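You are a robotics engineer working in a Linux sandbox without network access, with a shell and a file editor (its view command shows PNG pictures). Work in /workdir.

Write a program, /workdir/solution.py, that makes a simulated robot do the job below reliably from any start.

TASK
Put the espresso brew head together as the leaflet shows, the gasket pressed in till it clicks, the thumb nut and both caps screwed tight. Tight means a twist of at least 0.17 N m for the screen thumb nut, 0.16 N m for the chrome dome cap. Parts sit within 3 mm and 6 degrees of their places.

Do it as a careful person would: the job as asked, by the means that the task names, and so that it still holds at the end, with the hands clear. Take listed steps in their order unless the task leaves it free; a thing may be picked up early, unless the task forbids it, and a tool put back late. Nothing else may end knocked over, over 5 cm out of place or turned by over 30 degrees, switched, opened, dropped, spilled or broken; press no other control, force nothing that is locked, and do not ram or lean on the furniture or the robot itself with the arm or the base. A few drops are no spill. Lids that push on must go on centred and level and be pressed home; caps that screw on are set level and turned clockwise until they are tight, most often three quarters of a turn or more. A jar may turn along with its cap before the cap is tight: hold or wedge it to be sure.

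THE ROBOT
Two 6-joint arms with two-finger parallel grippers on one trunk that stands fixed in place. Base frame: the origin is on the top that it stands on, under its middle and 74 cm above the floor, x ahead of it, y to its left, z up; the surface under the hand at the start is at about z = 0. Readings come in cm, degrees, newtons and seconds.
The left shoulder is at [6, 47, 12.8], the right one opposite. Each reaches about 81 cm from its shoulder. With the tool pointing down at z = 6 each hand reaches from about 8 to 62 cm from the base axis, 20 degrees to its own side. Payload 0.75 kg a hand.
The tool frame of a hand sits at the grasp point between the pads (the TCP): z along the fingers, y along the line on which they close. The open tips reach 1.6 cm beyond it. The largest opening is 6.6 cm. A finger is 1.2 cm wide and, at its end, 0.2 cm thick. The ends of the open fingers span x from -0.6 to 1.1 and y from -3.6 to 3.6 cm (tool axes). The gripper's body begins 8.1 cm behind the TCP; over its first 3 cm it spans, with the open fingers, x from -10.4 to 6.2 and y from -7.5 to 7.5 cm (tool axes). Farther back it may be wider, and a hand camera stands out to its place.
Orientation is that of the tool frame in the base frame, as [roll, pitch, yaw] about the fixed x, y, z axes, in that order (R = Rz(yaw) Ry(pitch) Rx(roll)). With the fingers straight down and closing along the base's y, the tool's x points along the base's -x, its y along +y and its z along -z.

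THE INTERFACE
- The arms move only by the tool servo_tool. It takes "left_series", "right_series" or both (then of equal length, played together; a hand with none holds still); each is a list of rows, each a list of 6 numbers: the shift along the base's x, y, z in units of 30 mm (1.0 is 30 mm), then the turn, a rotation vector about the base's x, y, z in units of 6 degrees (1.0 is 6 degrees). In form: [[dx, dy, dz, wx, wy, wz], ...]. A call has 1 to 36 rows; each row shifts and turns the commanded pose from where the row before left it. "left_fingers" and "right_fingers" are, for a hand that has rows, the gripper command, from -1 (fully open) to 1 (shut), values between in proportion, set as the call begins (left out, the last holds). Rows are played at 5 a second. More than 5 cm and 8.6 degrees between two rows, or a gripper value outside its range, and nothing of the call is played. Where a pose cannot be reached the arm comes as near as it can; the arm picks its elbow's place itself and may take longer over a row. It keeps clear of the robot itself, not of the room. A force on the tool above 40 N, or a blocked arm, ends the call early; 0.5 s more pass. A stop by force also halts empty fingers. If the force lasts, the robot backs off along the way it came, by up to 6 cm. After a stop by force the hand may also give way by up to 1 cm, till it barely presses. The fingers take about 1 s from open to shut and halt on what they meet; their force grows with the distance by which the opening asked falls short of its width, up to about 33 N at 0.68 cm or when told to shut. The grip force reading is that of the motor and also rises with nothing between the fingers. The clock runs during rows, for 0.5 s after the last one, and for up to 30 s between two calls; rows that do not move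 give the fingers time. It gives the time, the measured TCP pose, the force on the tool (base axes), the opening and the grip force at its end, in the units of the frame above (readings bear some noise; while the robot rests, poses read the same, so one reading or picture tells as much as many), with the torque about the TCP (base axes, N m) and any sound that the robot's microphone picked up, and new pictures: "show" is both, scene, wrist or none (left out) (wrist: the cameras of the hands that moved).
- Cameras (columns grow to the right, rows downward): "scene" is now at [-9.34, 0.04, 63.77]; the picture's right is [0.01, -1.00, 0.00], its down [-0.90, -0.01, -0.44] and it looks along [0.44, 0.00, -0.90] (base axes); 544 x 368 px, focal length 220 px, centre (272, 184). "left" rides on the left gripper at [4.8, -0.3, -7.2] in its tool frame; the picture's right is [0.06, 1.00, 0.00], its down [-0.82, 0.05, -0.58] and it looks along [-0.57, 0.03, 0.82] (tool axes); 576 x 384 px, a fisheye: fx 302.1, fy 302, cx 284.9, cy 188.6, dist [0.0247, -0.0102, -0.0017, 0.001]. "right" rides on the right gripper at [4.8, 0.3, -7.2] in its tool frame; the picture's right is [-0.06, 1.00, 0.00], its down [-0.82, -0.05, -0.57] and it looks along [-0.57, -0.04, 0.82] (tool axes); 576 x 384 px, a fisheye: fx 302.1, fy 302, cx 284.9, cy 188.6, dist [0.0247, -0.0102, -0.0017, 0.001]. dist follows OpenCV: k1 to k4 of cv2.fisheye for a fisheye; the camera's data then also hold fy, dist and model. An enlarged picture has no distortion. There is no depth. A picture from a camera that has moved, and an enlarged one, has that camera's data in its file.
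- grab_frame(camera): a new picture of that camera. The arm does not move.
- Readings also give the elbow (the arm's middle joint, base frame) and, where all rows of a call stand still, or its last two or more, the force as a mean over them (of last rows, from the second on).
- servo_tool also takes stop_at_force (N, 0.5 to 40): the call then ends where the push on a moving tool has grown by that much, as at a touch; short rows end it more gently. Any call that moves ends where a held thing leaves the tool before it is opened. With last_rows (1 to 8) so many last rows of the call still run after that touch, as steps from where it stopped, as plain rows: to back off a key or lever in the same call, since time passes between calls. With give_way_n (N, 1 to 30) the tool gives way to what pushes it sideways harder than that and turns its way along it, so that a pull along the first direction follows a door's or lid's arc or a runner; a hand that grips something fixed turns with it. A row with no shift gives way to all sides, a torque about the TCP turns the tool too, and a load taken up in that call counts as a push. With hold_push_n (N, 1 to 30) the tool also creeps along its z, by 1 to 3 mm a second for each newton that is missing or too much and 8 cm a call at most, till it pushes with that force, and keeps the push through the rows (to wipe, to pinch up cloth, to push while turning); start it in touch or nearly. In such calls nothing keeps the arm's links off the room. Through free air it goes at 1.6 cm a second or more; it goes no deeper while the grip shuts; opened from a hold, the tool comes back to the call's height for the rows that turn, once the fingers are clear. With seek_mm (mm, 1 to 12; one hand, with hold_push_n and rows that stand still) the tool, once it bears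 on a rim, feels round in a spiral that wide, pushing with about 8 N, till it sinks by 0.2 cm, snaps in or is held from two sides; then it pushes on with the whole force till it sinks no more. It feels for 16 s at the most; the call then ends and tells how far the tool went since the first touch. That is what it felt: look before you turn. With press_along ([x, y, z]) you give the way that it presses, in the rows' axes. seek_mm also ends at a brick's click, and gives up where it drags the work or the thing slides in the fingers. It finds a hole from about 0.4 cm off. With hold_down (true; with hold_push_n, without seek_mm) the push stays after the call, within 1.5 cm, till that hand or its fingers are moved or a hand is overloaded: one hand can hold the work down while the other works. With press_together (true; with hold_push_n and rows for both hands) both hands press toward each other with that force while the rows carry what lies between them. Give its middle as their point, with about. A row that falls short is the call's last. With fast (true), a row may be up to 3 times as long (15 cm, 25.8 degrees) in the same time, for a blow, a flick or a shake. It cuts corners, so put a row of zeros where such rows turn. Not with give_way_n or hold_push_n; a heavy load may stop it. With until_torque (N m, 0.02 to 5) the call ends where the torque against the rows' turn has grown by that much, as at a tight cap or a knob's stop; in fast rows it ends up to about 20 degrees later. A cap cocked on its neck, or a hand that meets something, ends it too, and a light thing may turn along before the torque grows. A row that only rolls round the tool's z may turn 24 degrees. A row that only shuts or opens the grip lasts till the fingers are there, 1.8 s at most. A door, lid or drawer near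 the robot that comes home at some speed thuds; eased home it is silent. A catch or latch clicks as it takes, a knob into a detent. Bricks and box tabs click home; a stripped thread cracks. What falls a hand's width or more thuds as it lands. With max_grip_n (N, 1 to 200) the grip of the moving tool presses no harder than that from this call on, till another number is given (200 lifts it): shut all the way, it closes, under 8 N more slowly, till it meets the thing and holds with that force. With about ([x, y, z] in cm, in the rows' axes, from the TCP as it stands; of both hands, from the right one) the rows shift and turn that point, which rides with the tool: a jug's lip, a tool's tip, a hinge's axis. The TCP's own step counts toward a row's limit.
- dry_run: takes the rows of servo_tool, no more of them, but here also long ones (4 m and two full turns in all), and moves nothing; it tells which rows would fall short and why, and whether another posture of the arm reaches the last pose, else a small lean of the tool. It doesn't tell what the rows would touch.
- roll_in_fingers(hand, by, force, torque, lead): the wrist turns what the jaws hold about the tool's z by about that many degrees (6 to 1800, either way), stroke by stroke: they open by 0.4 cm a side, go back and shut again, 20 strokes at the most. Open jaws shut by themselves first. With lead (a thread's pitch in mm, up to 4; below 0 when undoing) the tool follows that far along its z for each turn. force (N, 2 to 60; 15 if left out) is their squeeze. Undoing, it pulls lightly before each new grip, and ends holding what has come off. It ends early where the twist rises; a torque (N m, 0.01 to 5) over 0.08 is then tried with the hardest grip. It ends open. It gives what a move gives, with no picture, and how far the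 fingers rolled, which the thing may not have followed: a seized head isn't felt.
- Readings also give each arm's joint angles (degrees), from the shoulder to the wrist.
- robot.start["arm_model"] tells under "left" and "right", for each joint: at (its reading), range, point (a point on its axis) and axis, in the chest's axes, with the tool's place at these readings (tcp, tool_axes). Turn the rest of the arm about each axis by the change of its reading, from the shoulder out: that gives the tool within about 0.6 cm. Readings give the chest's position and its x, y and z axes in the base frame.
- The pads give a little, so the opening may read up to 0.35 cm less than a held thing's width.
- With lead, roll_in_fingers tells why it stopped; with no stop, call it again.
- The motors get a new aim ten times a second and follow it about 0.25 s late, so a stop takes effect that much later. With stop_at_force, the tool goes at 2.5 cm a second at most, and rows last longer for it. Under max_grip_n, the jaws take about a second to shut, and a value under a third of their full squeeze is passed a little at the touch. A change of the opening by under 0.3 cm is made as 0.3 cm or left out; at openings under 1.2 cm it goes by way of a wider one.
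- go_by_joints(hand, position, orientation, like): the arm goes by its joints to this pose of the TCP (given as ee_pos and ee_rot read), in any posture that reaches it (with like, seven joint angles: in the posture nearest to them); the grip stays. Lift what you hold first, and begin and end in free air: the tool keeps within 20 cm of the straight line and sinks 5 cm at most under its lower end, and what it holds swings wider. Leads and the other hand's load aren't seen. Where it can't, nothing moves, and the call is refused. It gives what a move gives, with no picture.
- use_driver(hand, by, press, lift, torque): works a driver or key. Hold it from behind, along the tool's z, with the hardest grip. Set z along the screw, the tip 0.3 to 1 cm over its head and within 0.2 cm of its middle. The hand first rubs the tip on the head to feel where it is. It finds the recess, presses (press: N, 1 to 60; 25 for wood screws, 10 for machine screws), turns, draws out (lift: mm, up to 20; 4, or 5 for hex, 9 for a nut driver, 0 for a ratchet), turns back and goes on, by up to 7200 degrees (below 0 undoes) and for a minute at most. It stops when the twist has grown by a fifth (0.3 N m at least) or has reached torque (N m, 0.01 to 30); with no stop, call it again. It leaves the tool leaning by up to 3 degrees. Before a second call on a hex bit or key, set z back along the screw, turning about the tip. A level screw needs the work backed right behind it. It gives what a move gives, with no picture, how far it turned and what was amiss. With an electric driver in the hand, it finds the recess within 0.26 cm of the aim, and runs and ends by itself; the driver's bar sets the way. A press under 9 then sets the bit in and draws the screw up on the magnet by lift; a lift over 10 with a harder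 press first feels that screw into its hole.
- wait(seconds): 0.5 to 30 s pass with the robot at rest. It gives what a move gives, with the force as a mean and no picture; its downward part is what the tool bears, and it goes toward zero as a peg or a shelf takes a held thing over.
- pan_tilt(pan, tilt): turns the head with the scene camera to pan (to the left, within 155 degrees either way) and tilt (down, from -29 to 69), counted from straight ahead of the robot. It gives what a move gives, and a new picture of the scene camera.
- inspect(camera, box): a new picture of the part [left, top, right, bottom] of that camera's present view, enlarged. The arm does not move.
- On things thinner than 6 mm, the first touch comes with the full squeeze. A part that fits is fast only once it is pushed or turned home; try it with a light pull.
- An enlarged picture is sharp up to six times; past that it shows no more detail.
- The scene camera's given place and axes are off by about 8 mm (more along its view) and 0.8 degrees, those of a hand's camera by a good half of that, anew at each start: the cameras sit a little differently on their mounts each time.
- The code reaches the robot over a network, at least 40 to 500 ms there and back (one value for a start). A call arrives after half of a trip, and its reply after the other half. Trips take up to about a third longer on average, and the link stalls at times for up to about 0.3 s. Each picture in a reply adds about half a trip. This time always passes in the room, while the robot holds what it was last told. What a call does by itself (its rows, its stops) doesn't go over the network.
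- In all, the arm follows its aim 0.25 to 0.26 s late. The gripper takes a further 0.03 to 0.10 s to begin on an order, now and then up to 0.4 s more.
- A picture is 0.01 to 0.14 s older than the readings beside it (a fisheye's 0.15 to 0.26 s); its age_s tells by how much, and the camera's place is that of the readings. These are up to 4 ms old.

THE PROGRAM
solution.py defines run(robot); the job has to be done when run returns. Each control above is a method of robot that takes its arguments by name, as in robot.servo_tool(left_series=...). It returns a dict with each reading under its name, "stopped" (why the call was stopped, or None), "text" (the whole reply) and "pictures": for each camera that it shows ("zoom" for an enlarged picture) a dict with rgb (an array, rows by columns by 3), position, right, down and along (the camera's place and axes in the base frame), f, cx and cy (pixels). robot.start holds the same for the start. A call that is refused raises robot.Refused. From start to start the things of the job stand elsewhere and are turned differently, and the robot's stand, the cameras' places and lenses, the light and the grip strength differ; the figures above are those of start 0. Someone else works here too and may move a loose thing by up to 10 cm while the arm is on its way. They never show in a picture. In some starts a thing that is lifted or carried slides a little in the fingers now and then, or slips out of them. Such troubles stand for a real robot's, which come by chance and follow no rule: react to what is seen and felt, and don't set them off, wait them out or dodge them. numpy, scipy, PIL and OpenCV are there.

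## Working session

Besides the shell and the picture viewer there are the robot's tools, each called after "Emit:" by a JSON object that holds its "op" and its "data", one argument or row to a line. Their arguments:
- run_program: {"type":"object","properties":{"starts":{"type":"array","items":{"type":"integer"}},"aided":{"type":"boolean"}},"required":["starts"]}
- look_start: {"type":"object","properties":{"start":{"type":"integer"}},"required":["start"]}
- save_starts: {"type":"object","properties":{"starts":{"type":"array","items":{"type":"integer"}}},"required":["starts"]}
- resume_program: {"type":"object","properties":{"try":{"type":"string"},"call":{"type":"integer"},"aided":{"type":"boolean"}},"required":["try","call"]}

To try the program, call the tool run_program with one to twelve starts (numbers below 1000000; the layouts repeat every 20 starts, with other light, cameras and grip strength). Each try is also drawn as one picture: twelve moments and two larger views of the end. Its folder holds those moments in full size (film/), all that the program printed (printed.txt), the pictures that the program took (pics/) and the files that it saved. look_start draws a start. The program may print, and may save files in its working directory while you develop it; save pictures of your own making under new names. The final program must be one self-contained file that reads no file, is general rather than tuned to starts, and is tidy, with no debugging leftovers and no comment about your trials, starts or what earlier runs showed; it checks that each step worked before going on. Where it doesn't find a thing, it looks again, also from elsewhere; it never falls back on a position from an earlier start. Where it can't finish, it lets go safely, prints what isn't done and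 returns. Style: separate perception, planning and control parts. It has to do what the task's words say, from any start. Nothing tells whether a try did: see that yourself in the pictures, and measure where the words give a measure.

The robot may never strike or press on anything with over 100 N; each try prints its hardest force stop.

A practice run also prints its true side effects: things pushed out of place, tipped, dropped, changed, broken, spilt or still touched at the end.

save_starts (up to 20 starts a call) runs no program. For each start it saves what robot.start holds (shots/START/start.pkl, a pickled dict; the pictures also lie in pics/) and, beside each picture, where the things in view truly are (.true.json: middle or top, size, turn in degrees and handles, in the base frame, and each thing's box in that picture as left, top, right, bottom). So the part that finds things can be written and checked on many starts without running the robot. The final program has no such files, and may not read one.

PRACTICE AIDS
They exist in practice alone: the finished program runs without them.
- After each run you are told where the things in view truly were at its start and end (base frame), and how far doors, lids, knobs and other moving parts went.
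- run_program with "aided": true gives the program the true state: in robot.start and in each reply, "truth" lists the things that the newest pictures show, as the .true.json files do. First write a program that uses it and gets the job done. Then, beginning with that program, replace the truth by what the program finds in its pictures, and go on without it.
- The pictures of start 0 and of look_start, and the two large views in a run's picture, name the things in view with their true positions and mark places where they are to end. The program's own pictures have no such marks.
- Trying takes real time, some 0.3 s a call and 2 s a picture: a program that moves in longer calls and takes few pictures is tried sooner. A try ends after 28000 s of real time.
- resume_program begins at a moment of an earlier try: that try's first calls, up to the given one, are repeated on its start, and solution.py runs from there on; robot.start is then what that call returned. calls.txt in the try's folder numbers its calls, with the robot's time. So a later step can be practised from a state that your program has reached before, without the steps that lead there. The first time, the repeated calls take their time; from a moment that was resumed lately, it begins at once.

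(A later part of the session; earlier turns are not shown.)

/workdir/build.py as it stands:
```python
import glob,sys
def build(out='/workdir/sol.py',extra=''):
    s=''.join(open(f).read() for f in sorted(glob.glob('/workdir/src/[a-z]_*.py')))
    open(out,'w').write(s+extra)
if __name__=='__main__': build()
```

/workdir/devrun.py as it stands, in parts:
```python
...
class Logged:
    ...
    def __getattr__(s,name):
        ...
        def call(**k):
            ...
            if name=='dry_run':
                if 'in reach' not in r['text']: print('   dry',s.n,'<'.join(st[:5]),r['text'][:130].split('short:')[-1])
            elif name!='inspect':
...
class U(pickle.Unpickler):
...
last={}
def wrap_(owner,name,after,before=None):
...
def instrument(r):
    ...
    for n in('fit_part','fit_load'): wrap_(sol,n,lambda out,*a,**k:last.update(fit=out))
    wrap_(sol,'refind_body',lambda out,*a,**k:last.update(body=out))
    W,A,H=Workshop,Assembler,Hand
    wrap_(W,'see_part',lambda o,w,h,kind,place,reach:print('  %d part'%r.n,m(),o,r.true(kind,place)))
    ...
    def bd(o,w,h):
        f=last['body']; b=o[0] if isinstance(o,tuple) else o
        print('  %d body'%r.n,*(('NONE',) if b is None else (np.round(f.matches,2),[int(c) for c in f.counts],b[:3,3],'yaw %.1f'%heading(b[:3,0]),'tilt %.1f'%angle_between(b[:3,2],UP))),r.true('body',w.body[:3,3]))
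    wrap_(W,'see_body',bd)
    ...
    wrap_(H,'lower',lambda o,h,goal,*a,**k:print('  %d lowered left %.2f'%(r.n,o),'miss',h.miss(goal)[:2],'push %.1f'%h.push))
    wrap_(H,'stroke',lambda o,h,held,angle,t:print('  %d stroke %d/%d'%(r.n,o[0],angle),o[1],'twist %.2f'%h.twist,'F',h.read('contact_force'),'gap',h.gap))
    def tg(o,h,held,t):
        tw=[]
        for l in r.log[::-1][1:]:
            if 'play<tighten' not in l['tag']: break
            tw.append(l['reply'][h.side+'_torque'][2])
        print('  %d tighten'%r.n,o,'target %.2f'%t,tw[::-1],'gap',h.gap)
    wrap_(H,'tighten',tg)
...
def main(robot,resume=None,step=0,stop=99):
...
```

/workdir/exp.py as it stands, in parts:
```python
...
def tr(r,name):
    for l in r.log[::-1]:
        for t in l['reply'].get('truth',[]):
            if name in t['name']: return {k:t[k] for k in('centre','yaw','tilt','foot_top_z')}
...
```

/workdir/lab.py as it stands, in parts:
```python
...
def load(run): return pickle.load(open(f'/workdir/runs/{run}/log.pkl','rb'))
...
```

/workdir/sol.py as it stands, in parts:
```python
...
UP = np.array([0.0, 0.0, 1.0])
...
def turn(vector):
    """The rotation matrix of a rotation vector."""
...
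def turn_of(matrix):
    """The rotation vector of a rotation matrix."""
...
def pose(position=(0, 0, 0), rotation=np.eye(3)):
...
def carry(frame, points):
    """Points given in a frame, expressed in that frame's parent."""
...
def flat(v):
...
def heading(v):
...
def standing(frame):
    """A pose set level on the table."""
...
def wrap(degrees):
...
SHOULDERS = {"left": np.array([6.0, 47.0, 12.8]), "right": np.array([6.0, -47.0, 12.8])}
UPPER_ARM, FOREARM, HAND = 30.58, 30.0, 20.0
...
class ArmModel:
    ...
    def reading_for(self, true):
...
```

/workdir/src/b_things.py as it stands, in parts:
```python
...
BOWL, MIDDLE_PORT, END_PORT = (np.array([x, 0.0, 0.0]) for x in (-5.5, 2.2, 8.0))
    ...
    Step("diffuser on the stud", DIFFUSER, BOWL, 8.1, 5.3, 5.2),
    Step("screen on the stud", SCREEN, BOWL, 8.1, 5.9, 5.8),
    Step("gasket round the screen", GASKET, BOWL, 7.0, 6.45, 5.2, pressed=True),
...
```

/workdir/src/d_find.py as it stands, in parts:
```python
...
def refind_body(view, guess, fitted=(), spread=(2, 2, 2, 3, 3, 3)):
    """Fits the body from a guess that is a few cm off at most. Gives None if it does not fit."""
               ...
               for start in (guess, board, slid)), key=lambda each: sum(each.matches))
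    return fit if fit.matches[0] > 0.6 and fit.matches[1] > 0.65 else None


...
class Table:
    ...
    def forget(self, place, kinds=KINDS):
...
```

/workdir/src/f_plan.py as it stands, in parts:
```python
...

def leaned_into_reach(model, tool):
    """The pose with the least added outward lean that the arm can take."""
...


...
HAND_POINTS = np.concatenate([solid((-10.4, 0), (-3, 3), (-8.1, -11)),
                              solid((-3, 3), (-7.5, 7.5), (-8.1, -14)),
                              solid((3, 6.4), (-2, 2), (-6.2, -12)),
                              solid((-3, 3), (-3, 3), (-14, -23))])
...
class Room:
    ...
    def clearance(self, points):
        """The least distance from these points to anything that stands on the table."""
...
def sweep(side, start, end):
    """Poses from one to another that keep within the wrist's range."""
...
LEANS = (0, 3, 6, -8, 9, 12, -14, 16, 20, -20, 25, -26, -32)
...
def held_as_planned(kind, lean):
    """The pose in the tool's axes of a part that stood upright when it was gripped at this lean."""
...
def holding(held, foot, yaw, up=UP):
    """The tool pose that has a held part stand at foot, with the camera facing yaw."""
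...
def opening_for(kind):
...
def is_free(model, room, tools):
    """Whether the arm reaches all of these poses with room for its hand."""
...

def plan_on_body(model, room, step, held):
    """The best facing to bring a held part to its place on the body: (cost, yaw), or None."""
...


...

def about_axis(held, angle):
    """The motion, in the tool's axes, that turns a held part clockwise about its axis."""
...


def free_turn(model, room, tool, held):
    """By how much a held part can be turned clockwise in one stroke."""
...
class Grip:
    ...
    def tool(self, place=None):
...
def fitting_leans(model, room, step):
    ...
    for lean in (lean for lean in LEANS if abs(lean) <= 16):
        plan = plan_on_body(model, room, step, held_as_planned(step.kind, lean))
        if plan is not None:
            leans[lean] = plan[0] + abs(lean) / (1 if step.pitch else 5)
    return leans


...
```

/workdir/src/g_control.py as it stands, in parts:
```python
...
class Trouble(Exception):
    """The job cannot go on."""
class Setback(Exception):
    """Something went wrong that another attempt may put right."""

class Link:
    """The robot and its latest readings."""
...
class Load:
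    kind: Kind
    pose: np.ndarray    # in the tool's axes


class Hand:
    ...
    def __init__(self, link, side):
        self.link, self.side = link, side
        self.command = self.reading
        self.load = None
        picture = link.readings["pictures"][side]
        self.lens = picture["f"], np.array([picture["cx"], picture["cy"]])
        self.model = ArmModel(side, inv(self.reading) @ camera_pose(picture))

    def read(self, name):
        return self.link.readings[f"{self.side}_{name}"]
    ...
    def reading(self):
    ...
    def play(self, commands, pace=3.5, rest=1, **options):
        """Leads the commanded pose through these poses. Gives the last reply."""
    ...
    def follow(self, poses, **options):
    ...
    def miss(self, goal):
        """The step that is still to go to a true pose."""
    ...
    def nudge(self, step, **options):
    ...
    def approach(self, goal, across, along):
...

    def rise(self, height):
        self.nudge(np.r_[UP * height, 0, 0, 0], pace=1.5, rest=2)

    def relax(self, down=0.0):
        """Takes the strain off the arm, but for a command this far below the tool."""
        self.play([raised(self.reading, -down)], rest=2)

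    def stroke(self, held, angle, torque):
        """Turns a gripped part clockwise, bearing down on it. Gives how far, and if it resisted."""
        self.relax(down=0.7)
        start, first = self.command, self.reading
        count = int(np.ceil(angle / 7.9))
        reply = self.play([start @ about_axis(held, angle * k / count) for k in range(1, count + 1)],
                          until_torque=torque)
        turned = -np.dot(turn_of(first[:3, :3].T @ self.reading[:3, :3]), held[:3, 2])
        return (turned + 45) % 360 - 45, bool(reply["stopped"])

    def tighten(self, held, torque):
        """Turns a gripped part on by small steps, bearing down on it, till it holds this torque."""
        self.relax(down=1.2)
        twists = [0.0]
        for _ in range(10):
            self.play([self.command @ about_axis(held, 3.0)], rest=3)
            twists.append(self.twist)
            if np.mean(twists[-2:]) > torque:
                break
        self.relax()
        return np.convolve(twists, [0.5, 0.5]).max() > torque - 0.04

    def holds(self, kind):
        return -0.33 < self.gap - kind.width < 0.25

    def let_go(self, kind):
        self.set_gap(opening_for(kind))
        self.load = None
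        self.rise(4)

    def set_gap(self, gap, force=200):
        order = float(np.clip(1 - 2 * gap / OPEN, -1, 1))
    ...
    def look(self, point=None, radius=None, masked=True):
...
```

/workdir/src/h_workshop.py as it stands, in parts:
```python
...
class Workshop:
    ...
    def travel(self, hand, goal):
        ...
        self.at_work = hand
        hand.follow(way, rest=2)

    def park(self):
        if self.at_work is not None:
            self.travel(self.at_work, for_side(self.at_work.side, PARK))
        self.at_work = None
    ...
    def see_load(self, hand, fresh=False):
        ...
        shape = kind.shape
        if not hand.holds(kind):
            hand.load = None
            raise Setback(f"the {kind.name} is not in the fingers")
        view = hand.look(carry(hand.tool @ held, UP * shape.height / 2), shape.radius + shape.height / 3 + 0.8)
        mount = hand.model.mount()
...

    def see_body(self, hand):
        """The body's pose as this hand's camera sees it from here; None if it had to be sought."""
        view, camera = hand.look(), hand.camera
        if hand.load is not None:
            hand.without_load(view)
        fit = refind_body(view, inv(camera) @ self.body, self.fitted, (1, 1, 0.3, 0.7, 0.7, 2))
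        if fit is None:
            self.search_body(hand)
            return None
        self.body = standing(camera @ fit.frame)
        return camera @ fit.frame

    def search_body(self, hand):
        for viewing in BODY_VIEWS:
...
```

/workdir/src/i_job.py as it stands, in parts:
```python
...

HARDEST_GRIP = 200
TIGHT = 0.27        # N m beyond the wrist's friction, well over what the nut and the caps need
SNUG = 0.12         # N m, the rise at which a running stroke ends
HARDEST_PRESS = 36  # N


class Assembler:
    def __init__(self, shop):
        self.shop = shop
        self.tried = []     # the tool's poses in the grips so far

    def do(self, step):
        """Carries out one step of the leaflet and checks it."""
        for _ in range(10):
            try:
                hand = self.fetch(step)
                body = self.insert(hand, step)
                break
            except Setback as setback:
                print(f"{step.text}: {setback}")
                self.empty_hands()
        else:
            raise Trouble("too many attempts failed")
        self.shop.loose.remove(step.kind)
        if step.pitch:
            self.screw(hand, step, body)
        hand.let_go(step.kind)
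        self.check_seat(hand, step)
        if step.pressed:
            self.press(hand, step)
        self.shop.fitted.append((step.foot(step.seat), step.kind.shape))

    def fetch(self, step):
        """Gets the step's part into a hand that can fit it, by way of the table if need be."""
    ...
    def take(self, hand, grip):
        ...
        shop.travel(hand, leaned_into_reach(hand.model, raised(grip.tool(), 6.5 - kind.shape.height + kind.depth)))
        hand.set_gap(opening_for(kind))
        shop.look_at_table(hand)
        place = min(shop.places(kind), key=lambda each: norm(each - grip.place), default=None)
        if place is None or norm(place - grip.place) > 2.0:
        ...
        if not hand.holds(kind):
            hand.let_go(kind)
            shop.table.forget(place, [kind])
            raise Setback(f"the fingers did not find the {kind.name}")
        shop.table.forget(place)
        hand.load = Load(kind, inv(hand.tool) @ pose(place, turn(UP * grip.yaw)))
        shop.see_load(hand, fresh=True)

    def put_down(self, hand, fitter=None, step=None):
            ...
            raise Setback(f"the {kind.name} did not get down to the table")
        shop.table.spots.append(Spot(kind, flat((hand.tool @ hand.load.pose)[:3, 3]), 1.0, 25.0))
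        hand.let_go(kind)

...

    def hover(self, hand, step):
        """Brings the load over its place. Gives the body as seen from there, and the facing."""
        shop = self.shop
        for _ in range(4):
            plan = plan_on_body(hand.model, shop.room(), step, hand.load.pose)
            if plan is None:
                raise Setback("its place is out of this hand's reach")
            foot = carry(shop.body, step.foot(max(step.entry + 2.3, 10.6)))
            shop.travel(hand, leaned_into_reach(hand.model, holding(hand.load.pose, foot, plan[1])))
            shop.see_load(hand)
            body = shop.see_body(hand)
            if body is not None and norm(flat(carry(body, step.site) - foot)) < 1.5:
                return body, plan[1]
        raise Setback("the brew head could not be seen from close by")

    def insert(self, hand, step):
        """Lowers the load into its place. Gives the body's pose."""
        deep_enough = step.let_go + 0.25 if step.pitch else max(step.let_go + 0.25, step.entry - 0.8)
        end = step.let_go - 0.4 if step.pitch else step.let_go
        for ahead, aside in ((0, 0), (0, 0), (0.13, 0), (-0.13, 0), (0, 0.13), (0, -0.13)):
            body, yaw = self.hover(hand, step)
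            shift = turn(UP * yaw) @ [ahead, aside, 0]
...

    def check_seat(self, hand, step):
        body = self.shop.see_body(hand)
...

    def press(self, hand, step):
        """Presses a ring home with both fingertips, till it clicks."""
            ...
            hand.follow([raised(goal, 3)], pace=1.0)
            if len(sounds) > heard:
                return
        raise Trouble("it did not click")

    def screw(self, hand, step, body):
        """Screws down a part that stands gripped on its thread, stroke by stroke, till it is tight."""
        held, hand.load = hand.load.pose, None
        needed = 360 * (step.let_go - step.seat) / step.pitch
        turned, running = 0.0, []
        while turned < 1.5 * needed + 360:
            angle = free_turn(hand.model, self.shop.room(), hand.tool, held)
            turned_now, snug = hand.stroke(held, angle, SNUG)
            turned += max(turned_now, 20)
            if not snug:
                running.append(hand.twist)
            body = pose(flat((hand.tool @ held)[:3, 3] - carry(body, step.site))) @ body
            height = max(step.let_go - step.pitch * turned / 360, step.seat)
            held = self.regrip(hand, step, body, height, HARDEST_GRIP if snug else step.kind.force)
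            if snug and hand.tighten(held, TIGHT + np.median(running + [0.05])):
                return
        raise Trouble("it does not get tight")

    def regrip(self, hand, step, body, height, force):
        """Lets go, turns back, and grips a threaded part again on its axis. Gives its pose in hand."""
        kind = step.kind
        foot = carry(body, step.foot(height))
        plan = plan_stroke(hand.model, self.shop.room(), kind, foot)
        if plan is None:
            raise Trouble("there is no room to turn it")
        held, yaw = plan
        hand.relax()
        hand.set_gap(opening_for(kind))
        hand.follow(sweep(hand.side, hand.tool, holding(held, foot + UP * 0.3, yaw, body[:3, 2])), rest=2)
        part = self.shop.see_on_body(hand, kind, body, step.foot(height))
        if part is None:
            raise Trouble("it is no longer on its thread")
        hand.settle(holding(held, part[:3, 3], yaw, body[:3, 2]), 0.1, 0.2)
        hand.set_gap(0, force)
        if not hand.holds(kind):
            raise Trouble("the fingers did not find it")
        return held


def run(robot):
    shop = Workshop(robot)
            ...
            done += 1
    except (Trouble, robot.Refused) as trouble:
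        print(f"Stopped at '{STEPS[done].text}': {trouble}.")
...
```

```bash
cd /workdir; for r in 029_start17 031_start11 031_start4; do echo $r; grep -n -B2 -A2 "left the tool" runs/$r/printed.txt | cut -c1-210; done; sed -n 46,80p runs/031_start19/printed.txt | cut -c1-200; tail -5 runs/031_start11/calls.txt; tail -30 runs/031_start11/printed.txt | cut -c1-200
```

```text
029_start17
16-  78 part 0.80 [28.99 20.81  0.07] T[29.0, 20.6] z[0.0, 1.2] tilt0
17-  81 load 0.75 gap 4.38 top [ 0.19 -0.01  0.89] axis [0.2 0.5] foot [28.94 20.82  0.06] T[29.0, 20.6] z[0.0, 1.2] tilt0
18:   !! call 82 play<follow<travel<hover ['stopped in row 5 (left hand): the held thing left the tool; the commanded pose is now the measured one']
19-  82 load LOST gap 1.61
20-screen on the stud: the shower screen is not in the fingers
031_start11
60-  289 stroke 272/273 False twist 0.02 F [0.4, -0.4, 5.8] gap 2.23
61-  294 onbody 0.75 [-0.13  0.06 -0.06] at 7.18 tilt 0.4 T[22.3, -0.5] z[7.2, 8.6] tilt0
62:   !! call 295 play<nudge<settle<regrip ['stopped in row 2 (left hand): the held thing left the tool; the commanded pose is now the measured one']
63-  300 stroke 272/273 False twist 0.04 F [-1.5, 0.7, 6.7] gap 2.23
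64-  305 onbody 0.72 [ 0.1  -0.03 -0.08] at 7.10 tilt 0.5 T[22.3, -0.5] z[7.1, 8.5] tilt0
031_start4
71-  357 onbody 0.39 [-0.15 -0.22  0.25] at 7.00 tilt 0.6 T[28.8, -5.5] z[7.0, 8.4] tilt0
72-  375 tighten False target 0.31 [0.26, 0.23, 0.22, 0.19, 0.13, 0.03, 0.06, 0.05, 0.16, 0.15] gap 1.92
73:   !! call 376 play<relax<stroke<screw ['stopped in row 3 (right hand): the held thing left the tool; the commanded pose is now the measured one']
74-  377 stroke 272/273 False twist -0.02 F [2.1, 4.3, 1.2] gap 0.0
75-  382 onbody 0.27 None at 7.00  T[27.8, -6.6] z[7.0, 8.4] tilt0
thumb nut on the stud: the thumb nut is not in the fingers
  190 SEARCH thumb nut [26.27 35.17 17.08]
 203 take left thumb nut [17.27 36.17  0.  ]  twist 0 lean 0 cost 1.2
  208 part 0.21 SETBACK T[17.7, 36.0] z[0.0, 2.3] tilt90
thumb nut on the stud: the thumb nut is not where it was seen
  208 SEARCH thumb nut [17.4  36.22  8.35]
 213 take left thumb nut [17.55 35.96  0.  ]  twist 0 lean 0 cost 0.9
  218 part 0.26 SETBACK T[17.7, 36.0] z[0.0, 2.3] tilt90
thumb nut on the stud: the thumb nut is not where it was seen
  218 SEARCH thumb nut [17.73 35.98  8.52]
   dry 232 would_clear<way_to<can_work_at<is_promising<fetch  row 26, 27, 28, 29, 30 (row 26: the arm would meet the robot's body; short by 1.8 cm and 0.0 degrees; 
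   dry 233 would_clear<way_to<can_work_at<is_promising<fetch  row 26, 27, 28, 29, 30 (row 26: the arm would meet the robot's body; short by 1.8 cm and 0.0 degrees; 
   dry 234 would_clear<way_to<can_work_at<is_promising<fetch  row 26, 27, 28, 29, 30 (row 26: the arm would meet the robot's body; short by 1.8 cm and 0.0 degrees; 
   dry 235 would_clear<way_to<can_work_at<is_promising<fetch  row 26, 27, 28, 29, 30 (row 26: the arm would meet the robot's body; short by 1.8 cm and 0.0 degrees; 
 236 take left thumb nut [17.33 36.17  0.  ]  twist -30 lean 0 cost 1.5
  241 part 0.21 SETBACK T[17.7, 36.0] z[0.0, 2.3] tilt90
thumb nut on the stud: the thumb nut is not where it was seen
 244 take right thumb nut [ 41.17 -22.5    0.  ]  twist 0 lean 0 cost 0.0
thumb nut on the stud: the thumb nut is not where it was seen
  248 SEARCH thumb nut [ 41.27 -22.5    8.51]
 287 take left thumb nut [17.31 36.25  0.  ]  twist -30 lean 0 cost 1.6
  292 part 0.22 SETBACK T[17.7, 36.0] z[0.0, 2.3] tilt90
thumb nut on the stud: the thumb nut is not where it was seen
  292 SEARCH thumb nut [17.22 36.15  8.52]
   dry 297 would_clear<way_to<can_work_at<is_promising<fetch  row 12, 13, 14, 15, 16 (row 12: the arm would meet the robot's body; short by 1.4 cm and 0.0 degrees; 
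   dry 298 would_clear<way_to<can_work_at<is_promising<fetch  row 12, 13, 14, 15, 16 (row 12: the arm would meet the robot's body; short by 1.4 cm and 0.0 degrees; 
   dry 299 would_clear<way_to<can_work_at<is_promising<fetch  row 12, 13, 14, 15, 16 (row 12: the arm would meet the robot's body; short by 1.4 cm and 0.0 degrees; 
   dry 300 would_clear<way_to<can_work_at<is_promising<fetch  row 12, 13, 14, 15, 16 (row 12: the arm would meet the robot's body; short by 1.4 cm and 0.0 degrees; 
   dry 301 would_clear<way_to<can_work_at<is_promising<fetch  row 12, 13, 14, 15, 16 (row 12: the arm would meet the robot's body; short by 1.4 cm and 0.0 degrees; 
   dry 302 would_clear<way_to<can_work_at<is_promising<fetch  row 12, 13, 14, 15, 16 (row 12: the arm would meet the robot's body; short by 1.4 cm and 0.0 degrees; 
   dry 303 would_clear<way_to<can_work_at<is_promising<fetch  row 12, 13, 14, 15, 16 (row 12: the arm would meet the robot's body; short by 1.4 cm and 0.0 degrees; 
   dry 304 would_clear<way_to<can_work_at<is_promising<fetch  row 12, 13, 14, 15, 16 (row 12: the arm would meet the robot's body; short by 1.4 cm and 0.0 degrees; 
   dry 305 would_clear<way_to<can_work_at<is_promising<fetch  row 12, 13, 14, 15, 16 (row 12: the arm would meet the robot's body; short by 1.8 cm and 0.0 degrees; 
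   dry 306 would_clear<way_to<can_work_at<is_promising<fetch  row 12, 13, 14, 15, 16 (row 12: the arm would meet the robot's body; short by 1.8 cm and 0.0 degrees; 
   dry 307 would_clear<way_to<can_work_at<is_promising<fetch  row 12, 13, 14, 15, 16 (row 12: the arm would meet the robot's body; short by 1.8 cm and 0.0 degrees; 
662 1101.2 s inspect
663 1101.8 s inspect
664 1102.3 s dry_run
665 1110.2 s servo_tool
666 1112.2 s servo_tool
  534 onbody 0.78 [-0.07  0.04 -0.08] at 6.69 tilt 0.9 T[30.0, -0.8] z[6.7, 10.0] tilt0
  543 stroke 100/273 True twist -0.17 F [-1.2, -1.3, -0.3] gap 3.07
  547 onbody 0.73 [ 0.1  -0.11 -0.04] at 6.65 tilt 1.1 T[30.0, -0.8] z[6.6, 9.9] tilt0
  565 tighten True target 0.32 [0.21, 0.23, 0.05, 0.11, 0.23, 0.26, 0.3, 0.29, 0.31, 0.34] gap 3.02
  568 body [0.88 0.7 ] [128, 1394] [28.16 -0.69 -0.07] yaw -2.4 tilt 0.2 T[27.8, -0.7] z[0.0, 8.1] tilt0 yaw-2.0
  569 onbody 0.74 [ 0.01  0.01 -0.06] at 6.60 tilt 0.3 T[30.0, -0.8] z[6.6, 9.9] tilt0
== CK 8 call 569 t 924.6 cpu 73
STEP 8 cap on the end port
 570 take right dome cap [ 33.29 -29.38   0.  ]  twist 60 lean 0 cost 0.7
  575 part 0.76 [ 33.1  -29.39  -0.1 ] T[32.9, -29.3] z[0.0, 3.3] tilt0
  578 part 0.76 [ 33.06 -29.39  -0.08] T[32.9, -29.3] z[0.0, 3.3] tilt0
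  582 load 0.70 gap 3.13 top [ 0.12  0.01 -0.37] axis [-0.2  1.1] foot [ 33.12 -29.41  -0.05] T[32.9, -29.3] z[0.0, 3.3] tilt0
  585 load 0.83 gap 3.13 top [ 0.12  0.01 -0.36] axis [-0.1  1.2] foot [36.37 -1.14 11.87] T[35.9, -1.1] z[12.0, 15.3] tilt1
  586 body [1.   0.82] [61, 443] [28.23 -0.75 -0.02] yaw -2.3 tilt 0.4 T[27.8, -0.7] z[0.0, 8.1] tilt0 yaw-2.0
  598 lowered left 0.27 miss [0.01 0.03] push -3.2
  600 stroke 160/161 False twist 0.01 F [-5.2, -8.6, 4.1] gap 3.13
  605 onbody 0.61 [ 0.11  0.07 -0.08] at 7.03 tilt 1.6 T[35.8, -1.0] z[7.0, 10.3] tilt0
  612 stroke 272/273 False twist 0.08 F [-2.5, -2.8, 3.6] gap 3.07
  617 onbody 0.67 [ 0.05 -0.07 -0.11] at 6.92 tilt 1.0 T[35.8, -1.0] z[6.9, 10.2] tilt0
  623 stroke 272/273 False twist 0.02 F [-6.5, -9.6, 5.1] gap 3.07
  628 onbody 0.70 [ 0.   -0.05 -0.11] at 6.81 tilt 0.8 T[35.8, -1.0] z[6.8, 10.1] tilt0
  633 stroke 272/273 False twist 0.01 F [-2.0, -3.9, 3.2] gap 3.07
  638 onbody 0.64 [ 0.08  0.05 -0.12] at 6.69 tilt 1.6 T[35.8, -1.0] z[6.7, 10.0] tilt0
  643 stroke 82/273 True twist -0.18 F [1.3, 3.3, 2.2] gap 3.07
  647 onbody 0.70 [-0.05  0.22 -0.09] at 6.66 tilt 1.5 T[35.8, -1.0] z[6.6, 9.9] tilt0
  659 tighten True target 0.29 [0.2, 0.14, 0.22, 0.25, 0.3, 0.32] gap 3.11
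  662 body [0.84 0.67] [144, 1230] [28.27 -0.68 -0.07] yaw -2.4 tilt 0.2 T[27.8, -0.7] z[0.0, 8.1] tilt0 yaw-2.0
  663 onbody 0.79 [ 0.01  0.01 -0.02] at 6.60 tilt 1.1 T[35.8, -1.0] z[6.6, 9.9] tilt0
The brew head is put together.
                                                                                                                                                                                                        
```

```bash
cd /workdir; mkdir -p tmp/bk; cp -r src tmp/bk/src_033; python3 - <<'E'
import re
def sub(f,a,b):
    s=open(f).read(); assert s.count(a)==1,(f,a,s.count(a)); open(f,'w').write(s.replace(a,b))
def between(f,a,b,new):
    s=open(f).read(); i=s.index(a); j=s.index(b,i) if b else len(s); open(f,'w').write(s[:i]+new+s[j:])
G='src/g_control.py'
sub(G,'''class Link:''','''class Lost(Setback):
    """A part has gone astray near a place."""

    def __init__(self, kind, place):
        super().__init__(f"the {kind.name} has gone astray")
        self.kind, self.place = kind, place


class Link:''')
sub(G,'''    pose: np.ndarray    # in the tool's axes
''','''    pose: np.ndarray    # in the tool's axes
    gap: float          # of the fingers as they took it
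''')
sub(G,'''                self.command = self.reading
                break
        return reply
''','''                self.command = self.reading
                break
        if self.load is not None and self.gap < 0.6 * self.load.gap:
            load, self.load = self.load, None
            raise Lost(load.kind, (self.tool @ load.pose)[:3, 3])
        return reply
''')
between(G,'    def rise(self','    def set_gap','''    def rise(self, height):
        top = self.tool[2, 3] + height
        for _ in range(3):
            self.nudge(np.r_[UP * (top + 0.3 - self.tool[2, 3]), 0, 0, 0], pace=1.5, rest=2)
            if self.tool[2, 3] > top - 0.4:
                break

    def stroke(self, held, angle, torque, **options):
        """Turns a gripped part clockwise, yielding sideways. Gives how far, and if it resisted."""
        start, first = self.command, self.reading
        count = int(np.ceil(angle / 7.9))
        reply = self.play([start @ about_axis(held, angle * k / count) for k in range(1, count + 1)],
                          until_torque=torque, give_way_n=2, **options)
        self.command = self.reading
        turned = -np.dot(turn_of(first[:3, :3].T @ self.reading[:3, :3]), held[:3, 2])
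        return (turned + 45) % 360 - 45, bool(reply["stopped"])

    def tighten(self, held, angle, torque):
        """Turns a gripped part on by small steps, toward a torque. Gives the most that it held."""
        start, twists = (self.tool @ held)[:3, 3], [0.0]
        for count in range(min(16, int(angle / 3))):
            self.play([self.command @ about_axis(held, 3.0)], rest=3)
            twists.append(self.twist)
            slipping = norm(flat((self.tool @ held)[:3, 3] - start)) > 0.3
            if min(twists[-2:]) > torque or slipping or (count > 4 and max(twists) < 0.4 * torque):
                break
        return np.minimum(twists[1:], twists[:-1]).max()

    def holds(self, kind):
        return -0.33 < self.gap - kind.width < 0.25

    def let_go(self, rise=4.0):
        self.load = None
        self.set_gap(self.gap + 1.9)
        self.rise(rise)

''')
W='src/h_workshop.py'
sub(W,'''        hand.follow(way, rest=2)

''','''        hand.follow(way, rest=2)
        if norm(hand.miss(goal)[:3]) > 3:
            raise Setback("the arm did not get there")

''')
sub(W,'''        if not hand.holds(kind):
            hand.load = None
            raise Setback(f"the {kind.name} is not in the fingers")
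''','')
between(W,'    def see_body','    def search_body','''    def see_body(self, hand):
        """The body's pose as this hand's camera sees it from here, or None."""
        view, camera = hand.look(), hand.camera
        if hand.load is not None:
            hand.without_load(view)
        fit = refind_body(view, inv(camera) @ self.body, self.fitted, (1, 1, 0.3, 0.7, 0.7, 2))
        if fit is None:
            return None
        self.body = standing(camera @ fit.frame)
        return camera @ fit.frame

''')
sub('src/d_find.py','''    return fit if fit.matches[0] > 0.6 and fit.matches[1] > 0.65 else None''',
'''    board_fits = fit.matches[0] > 0.55 or fit.counts[0] < 30
    return fit if board_fits and fit.matches[1] > 0.55 and fit.counts[1] > 100 else None''')
sub('src/b_things.py','SCREEN, BOWL, 8.1, 5.9','SCREEN, BOWL, 6.9, 5.9')
P='src/f_plan.py'
sub(P,'''def leaned_into_reach''','''def strain(model, tool):
    """The cost of working with an arm so straight that it neither feels nor yields lengthwise."""
    wrist = carry(model.reading_for(tool), -HAND * UP)
    return max(0.0, norm(wrist - SHOULDERS[model.side]) - 56)


def leaned_into_reach''')
between(P,'def plan_on_body','def about_axis','''def plan_on_body(model, room, step, held, twists=range(-120, 121, 15)):
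    """The facings at which a held part can be brought to its place on the body, as (cost, yaw)."""
    low, high = (carry(room.body, step.foot(z)) for z in (step.seat, step.entry + 0.8))
    bearing = heading(low - SHOULDERS[model.side])
    options = []
    for twist in twists:
        tools = [holding(held, foot, bearing + twist) for foot in (low, high)]
        if is_free(model, room, tools):
            hand = room.clearance(carry(tools[0], HAND_POINTS))
            cost = abs(twist) / 90 + max(0, 3 - hand) + 0.5 * strain(model, tools[0])
            options.append((cost, bearing + twist))
    return sorted(options)


def plan_stroke(model, room, kind, foot):
    """The cost, the grip and the facing of the start of a long clockwise stroke."""
    bearing = heading(foot - SHOULDERS[model.side])
    yaws = bearing + np.arange(140, -141, -7)
    for lean in LEANS:
        held = held_as_planned(kind, lean)
        free = [is_free(model, room, [holding(held, foot + UP * 0.6, yaw)]) for yaw in yaws]
        runs = np.split(yaws, np.flatnonzero(np.diff(free)) + 1)[0 if free[0] else 1::2]
        longest = max(runs, key=len, default=())
        if len(longest) > 14:
            cost = abs(lean) / 3 + 40 / len(longest) + strain(model, holding(held, foot, longest[0]))
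            return cost, held, longest[0]
    return np.inf, None, None


''')
sub(P,'''        plan = plan_on_body(model, room, step, held_as_planned(step.kind, lean))
        if plan is not None:
            leans[lean] = plan[0] + abs(lean) / (1 if step.pitch else 5)''','''        plans = plan_on_body(model, room, step, held_as_planned(step.kind, lean))
        if plans:
            leans[lean] = plans[0][0] + abs(lean) / (2 if step.pitch else 5)''')
J='src/i_job.py'
between(J,'HARDEST_GRIP','    def fetch','''HARDEST_GRIP = 200
# Torques in N m beyond the wrist's friction: the aim, what is accepted, and where a stroke ends.
AIM, TIGHT, SNUG = 0.25, 0.21, 0.12
HARDEST_PRESS = 36  # N


class Assembler:
    def __init__(self, shop):
        self.shop = shop
        self.tried = []     # the tool's poses in the grips so far

    def do(self, step):
        """Carries out one step of the leaflet and checks it."""
        for _ in range(10):
            try:
                self.empty_hands()
                hand = self.fetch(step)
                body = self.insert(hand, step)
                break
            except Setback as setback:
                print(f"{step.text}: {setback}")
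        else:
            raise Trouble("too many attempts failed")
        self.shop.loose.remove(step.kind)
        if step.pitch:
            hand, body = self.screw(hand, step, body)
        hand.let_go()
        if step.pressed:
            body = self.press(hand, step)
        self.check_seat(hand, step, body)
        self.shop.fitted.append((step.foot(step.seat), step.kind.shape))

''')
sub(J,'''            hand.let_go(kind)
            shop.table.forget(place, [kind])''','''            hand.set_gap(opening_for(kind))
            hand.rise(4)
            shop.table.forget(place, [kind])''')
sub(J,"turn(UP * grip.yaw)))\n","turn(UP * grip.yaw)), hand.gap)\n")
sub(J,'''1.0, 25.0))
        hand.let_go(kind)''','''1.0, 25.0))
        hand.let_go()''')
between(J,'    def hover','    def insert','''    def hover(self, hand, step):
        """Brings the load over its place. Gives the body as seen from there, and the facing."""
        shop, blind = self.shop, []
        for _ in range(6):
            yaws = [yaw for _, yaw in plan_on_body(hand.model, shop.room(), step, hand.load.pose)
                    if all(abs(wrap(yaw - other)) > 35 for other in blind)]
            if not yaws:
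                break
            foot = carry(shop.body, step.foot(max(step.entry + 2.3, 10.6)))
            shop.travel(hand, leaned_into_reach(hand.model, holding(hand.load.pose, foot, yaws[0])))
            shop.see_load(hand)
            body = shop.see_body(hand)
            if body is None:
                blind.append(yaws[0])
                if len(blind) == 2:
                    shop.search_body(hand)
            elif norm(flat(carry(body, step.site) - foot)) < 1.5:
                return body, yaws[0]
        raise Setback("the hand found no good place over the brew head")

''')
between(J,'    def check_seat','    def press','''    def check_seat(self, hand, step, body):
        seen = self.shop.see_body(hand)
        body = body if seen is None else seen
        part = self.shop.see_on_body(hand, step.kind, body, step.foot(step.seat))
        if part is None or norm(carry(inv(body), part[:3, 3]) - step.foot(step.seat)) > 0.35:
            print("DOUBT: it does not sit in its place")

''')
sub(J,'''            if len(sounds) > heard:
                return
''','''            if len(sounds) > heard:
                return body
''')
between(J,'    def screw','def run','''    def screw(self, hand, step, body):
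        """Screws down a part that stands gripped on its thread, stroke by stroke, till it is tight."""
        held, hand.load = hand.load.pose, None
        hand.set_gap(0, HARDEST_GRIP)
        needed = 360 * (step.let_go - step.seat) / step.pitch
        turned, running, snug, slips, slipped = 0.0, [0.04], False, 0, False
        while turned < 1.5 * needed + 360 and slips < 8:
            angle = free_turn(hand.model, self.shop.room(), hand.tool, held)
            if angle < 30 or slipped:
                body = pose(flat((hand.tool @ held)[:3, 3] - carry(body, step.site))) @ body
                height = max(step.let_go - step.pitch * turned / 360, step.seat)
                hand, body, held = self.regrip(hand, step, body, height, 12 * (slips % 3))
                turned, slipped = turned + 5, False
            elif not snug:
                options = {} if turned else {"hold_push_n": 3}
                turned_now, snug = hand.stroke(held, angle, SNUG, **options)
                turned += max(turned_now, 20)
                if not snug:
                    running.append(hand.twist)
            else:
                friction = max(np.median(running), 0.02)
                torque = hand.tighten(held, angle, AIM + friction) - friction
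                if torque > TIGHT:
                    return hand, body
                snug = slipped = torque > 0.08
                slips += slipped
        raise Trouble("it does not get tight")

    def regrip(self, hand, step, body, height, shift):
        """Grips a threaded part anew on its axis, with the handier arm, ready for a long stroke."""
        shop, kind = self.shop, step.kind
        hand.let_go(kind.depth + 1.0)
        for attempt in range(4):
            foot = carry(body, step.foot(height))
            plans = {each: plan_stroke(each.model, shop.room(), kind, foot) for each in shop.hands}
            best = min(plans, key=lambda each: plans[each][0] + 1.5 * (each is not hand))
            _, held, yaw = plans[best]
            if held is None:
                raise Trouble("there is no room to turn it")
            yaw -= shift + 25 * attempt
            if best is hand and not attempt:
                above = holding(held, foot + UP * (kind.depth + 1.0), yaw)
                hand.follow(sweep(hand.side, hand.tool, leaned_into_reach(hand.model, above)), rest=2)
            else:
                hand = best
                shop.travel(hand, leaned_into_reach(hand.model, holding(held, foot + UP * 4.5, yaw)))
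                hand.set_gap(opening_for(kind))
                body = shop.see_body(hand)
                if body is None:
                    shop.search_body(hand)
                    body = shop.body
                    continue
                hand.approach(holding(held, carry(body, step.foot(height + kind.depth + 1.0)), yaw), 0.3, 0.4)
            part = shop.see_on_body(hand, kind, body, step.foot(height))
            if part is not None:
                hand.approach(holding(held, part[:3, 3], yaw, body[:3, 2]), 0.1, 0.2)
                hand.set_gap(0, HARDEST_GRIP)
                if hand.holds(kind):
                    return hand, body, held
                hand.set_gap(opening_for(kind))
                hand.rise(3)
        raise Trouble("it is no longer on its thread")


''')
sub(J,'except (Trouble, robot.Refused)','except (Trouble, Setback, robot.Refused)')
D='devrun.py'
sub(D,"    wrap_(sol,'refind_body',lambda out,*a,**k:last.update(body=out))\n","    fits=[]\n    wrap_(sol,'fit_body',lambda out,*a,**k:fits.append(out))\n    wrap_(sol,'refind_body',lambda out,*a,**k:last.update(body=max(fits[-3:],key=lambda f:sum(f.matches))))\n")
sub(D,"*(('NONE',) if b is None else","*(('NONE',np.round(f.matches,2),[int(c) for c in f.counts]) if b is None else")
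sub(D,"lambda o,h,held,angle,t:print('  %d stroke %d/%d'%(r.n,o[0],angle),o[1],","lambda o,h,held,angle,t,**k:print('  %d stroke %d/%d'%(r.n,o[0],angle),h.side,o[1],")
sub(D,"def tg(o,h,held,t):","def tg(o,h,held,angle,t):")
sub(D,"        for l in r.log[::-1][1:]:\n            if 'play<tighten'","        for l in r.log[::-1]:\n            if 'play<tighten'")
sub(D,"print('  %d tighten'%r.n,o,","print('  %d tighten %.2f'%(r.n,o),")
sub(D,"if 'in reach' not in r['text']: print(","if 'in reach' not in r['text'] and 0: print(")
E
python3 build.py; python3 -c "import sol"; cat > solution.py <<'E'
import sys; sys.path.insert(0,'/workdir')
import devrun
def run(robot): devrun.main(robot)
E
```

```text
(no output)
```

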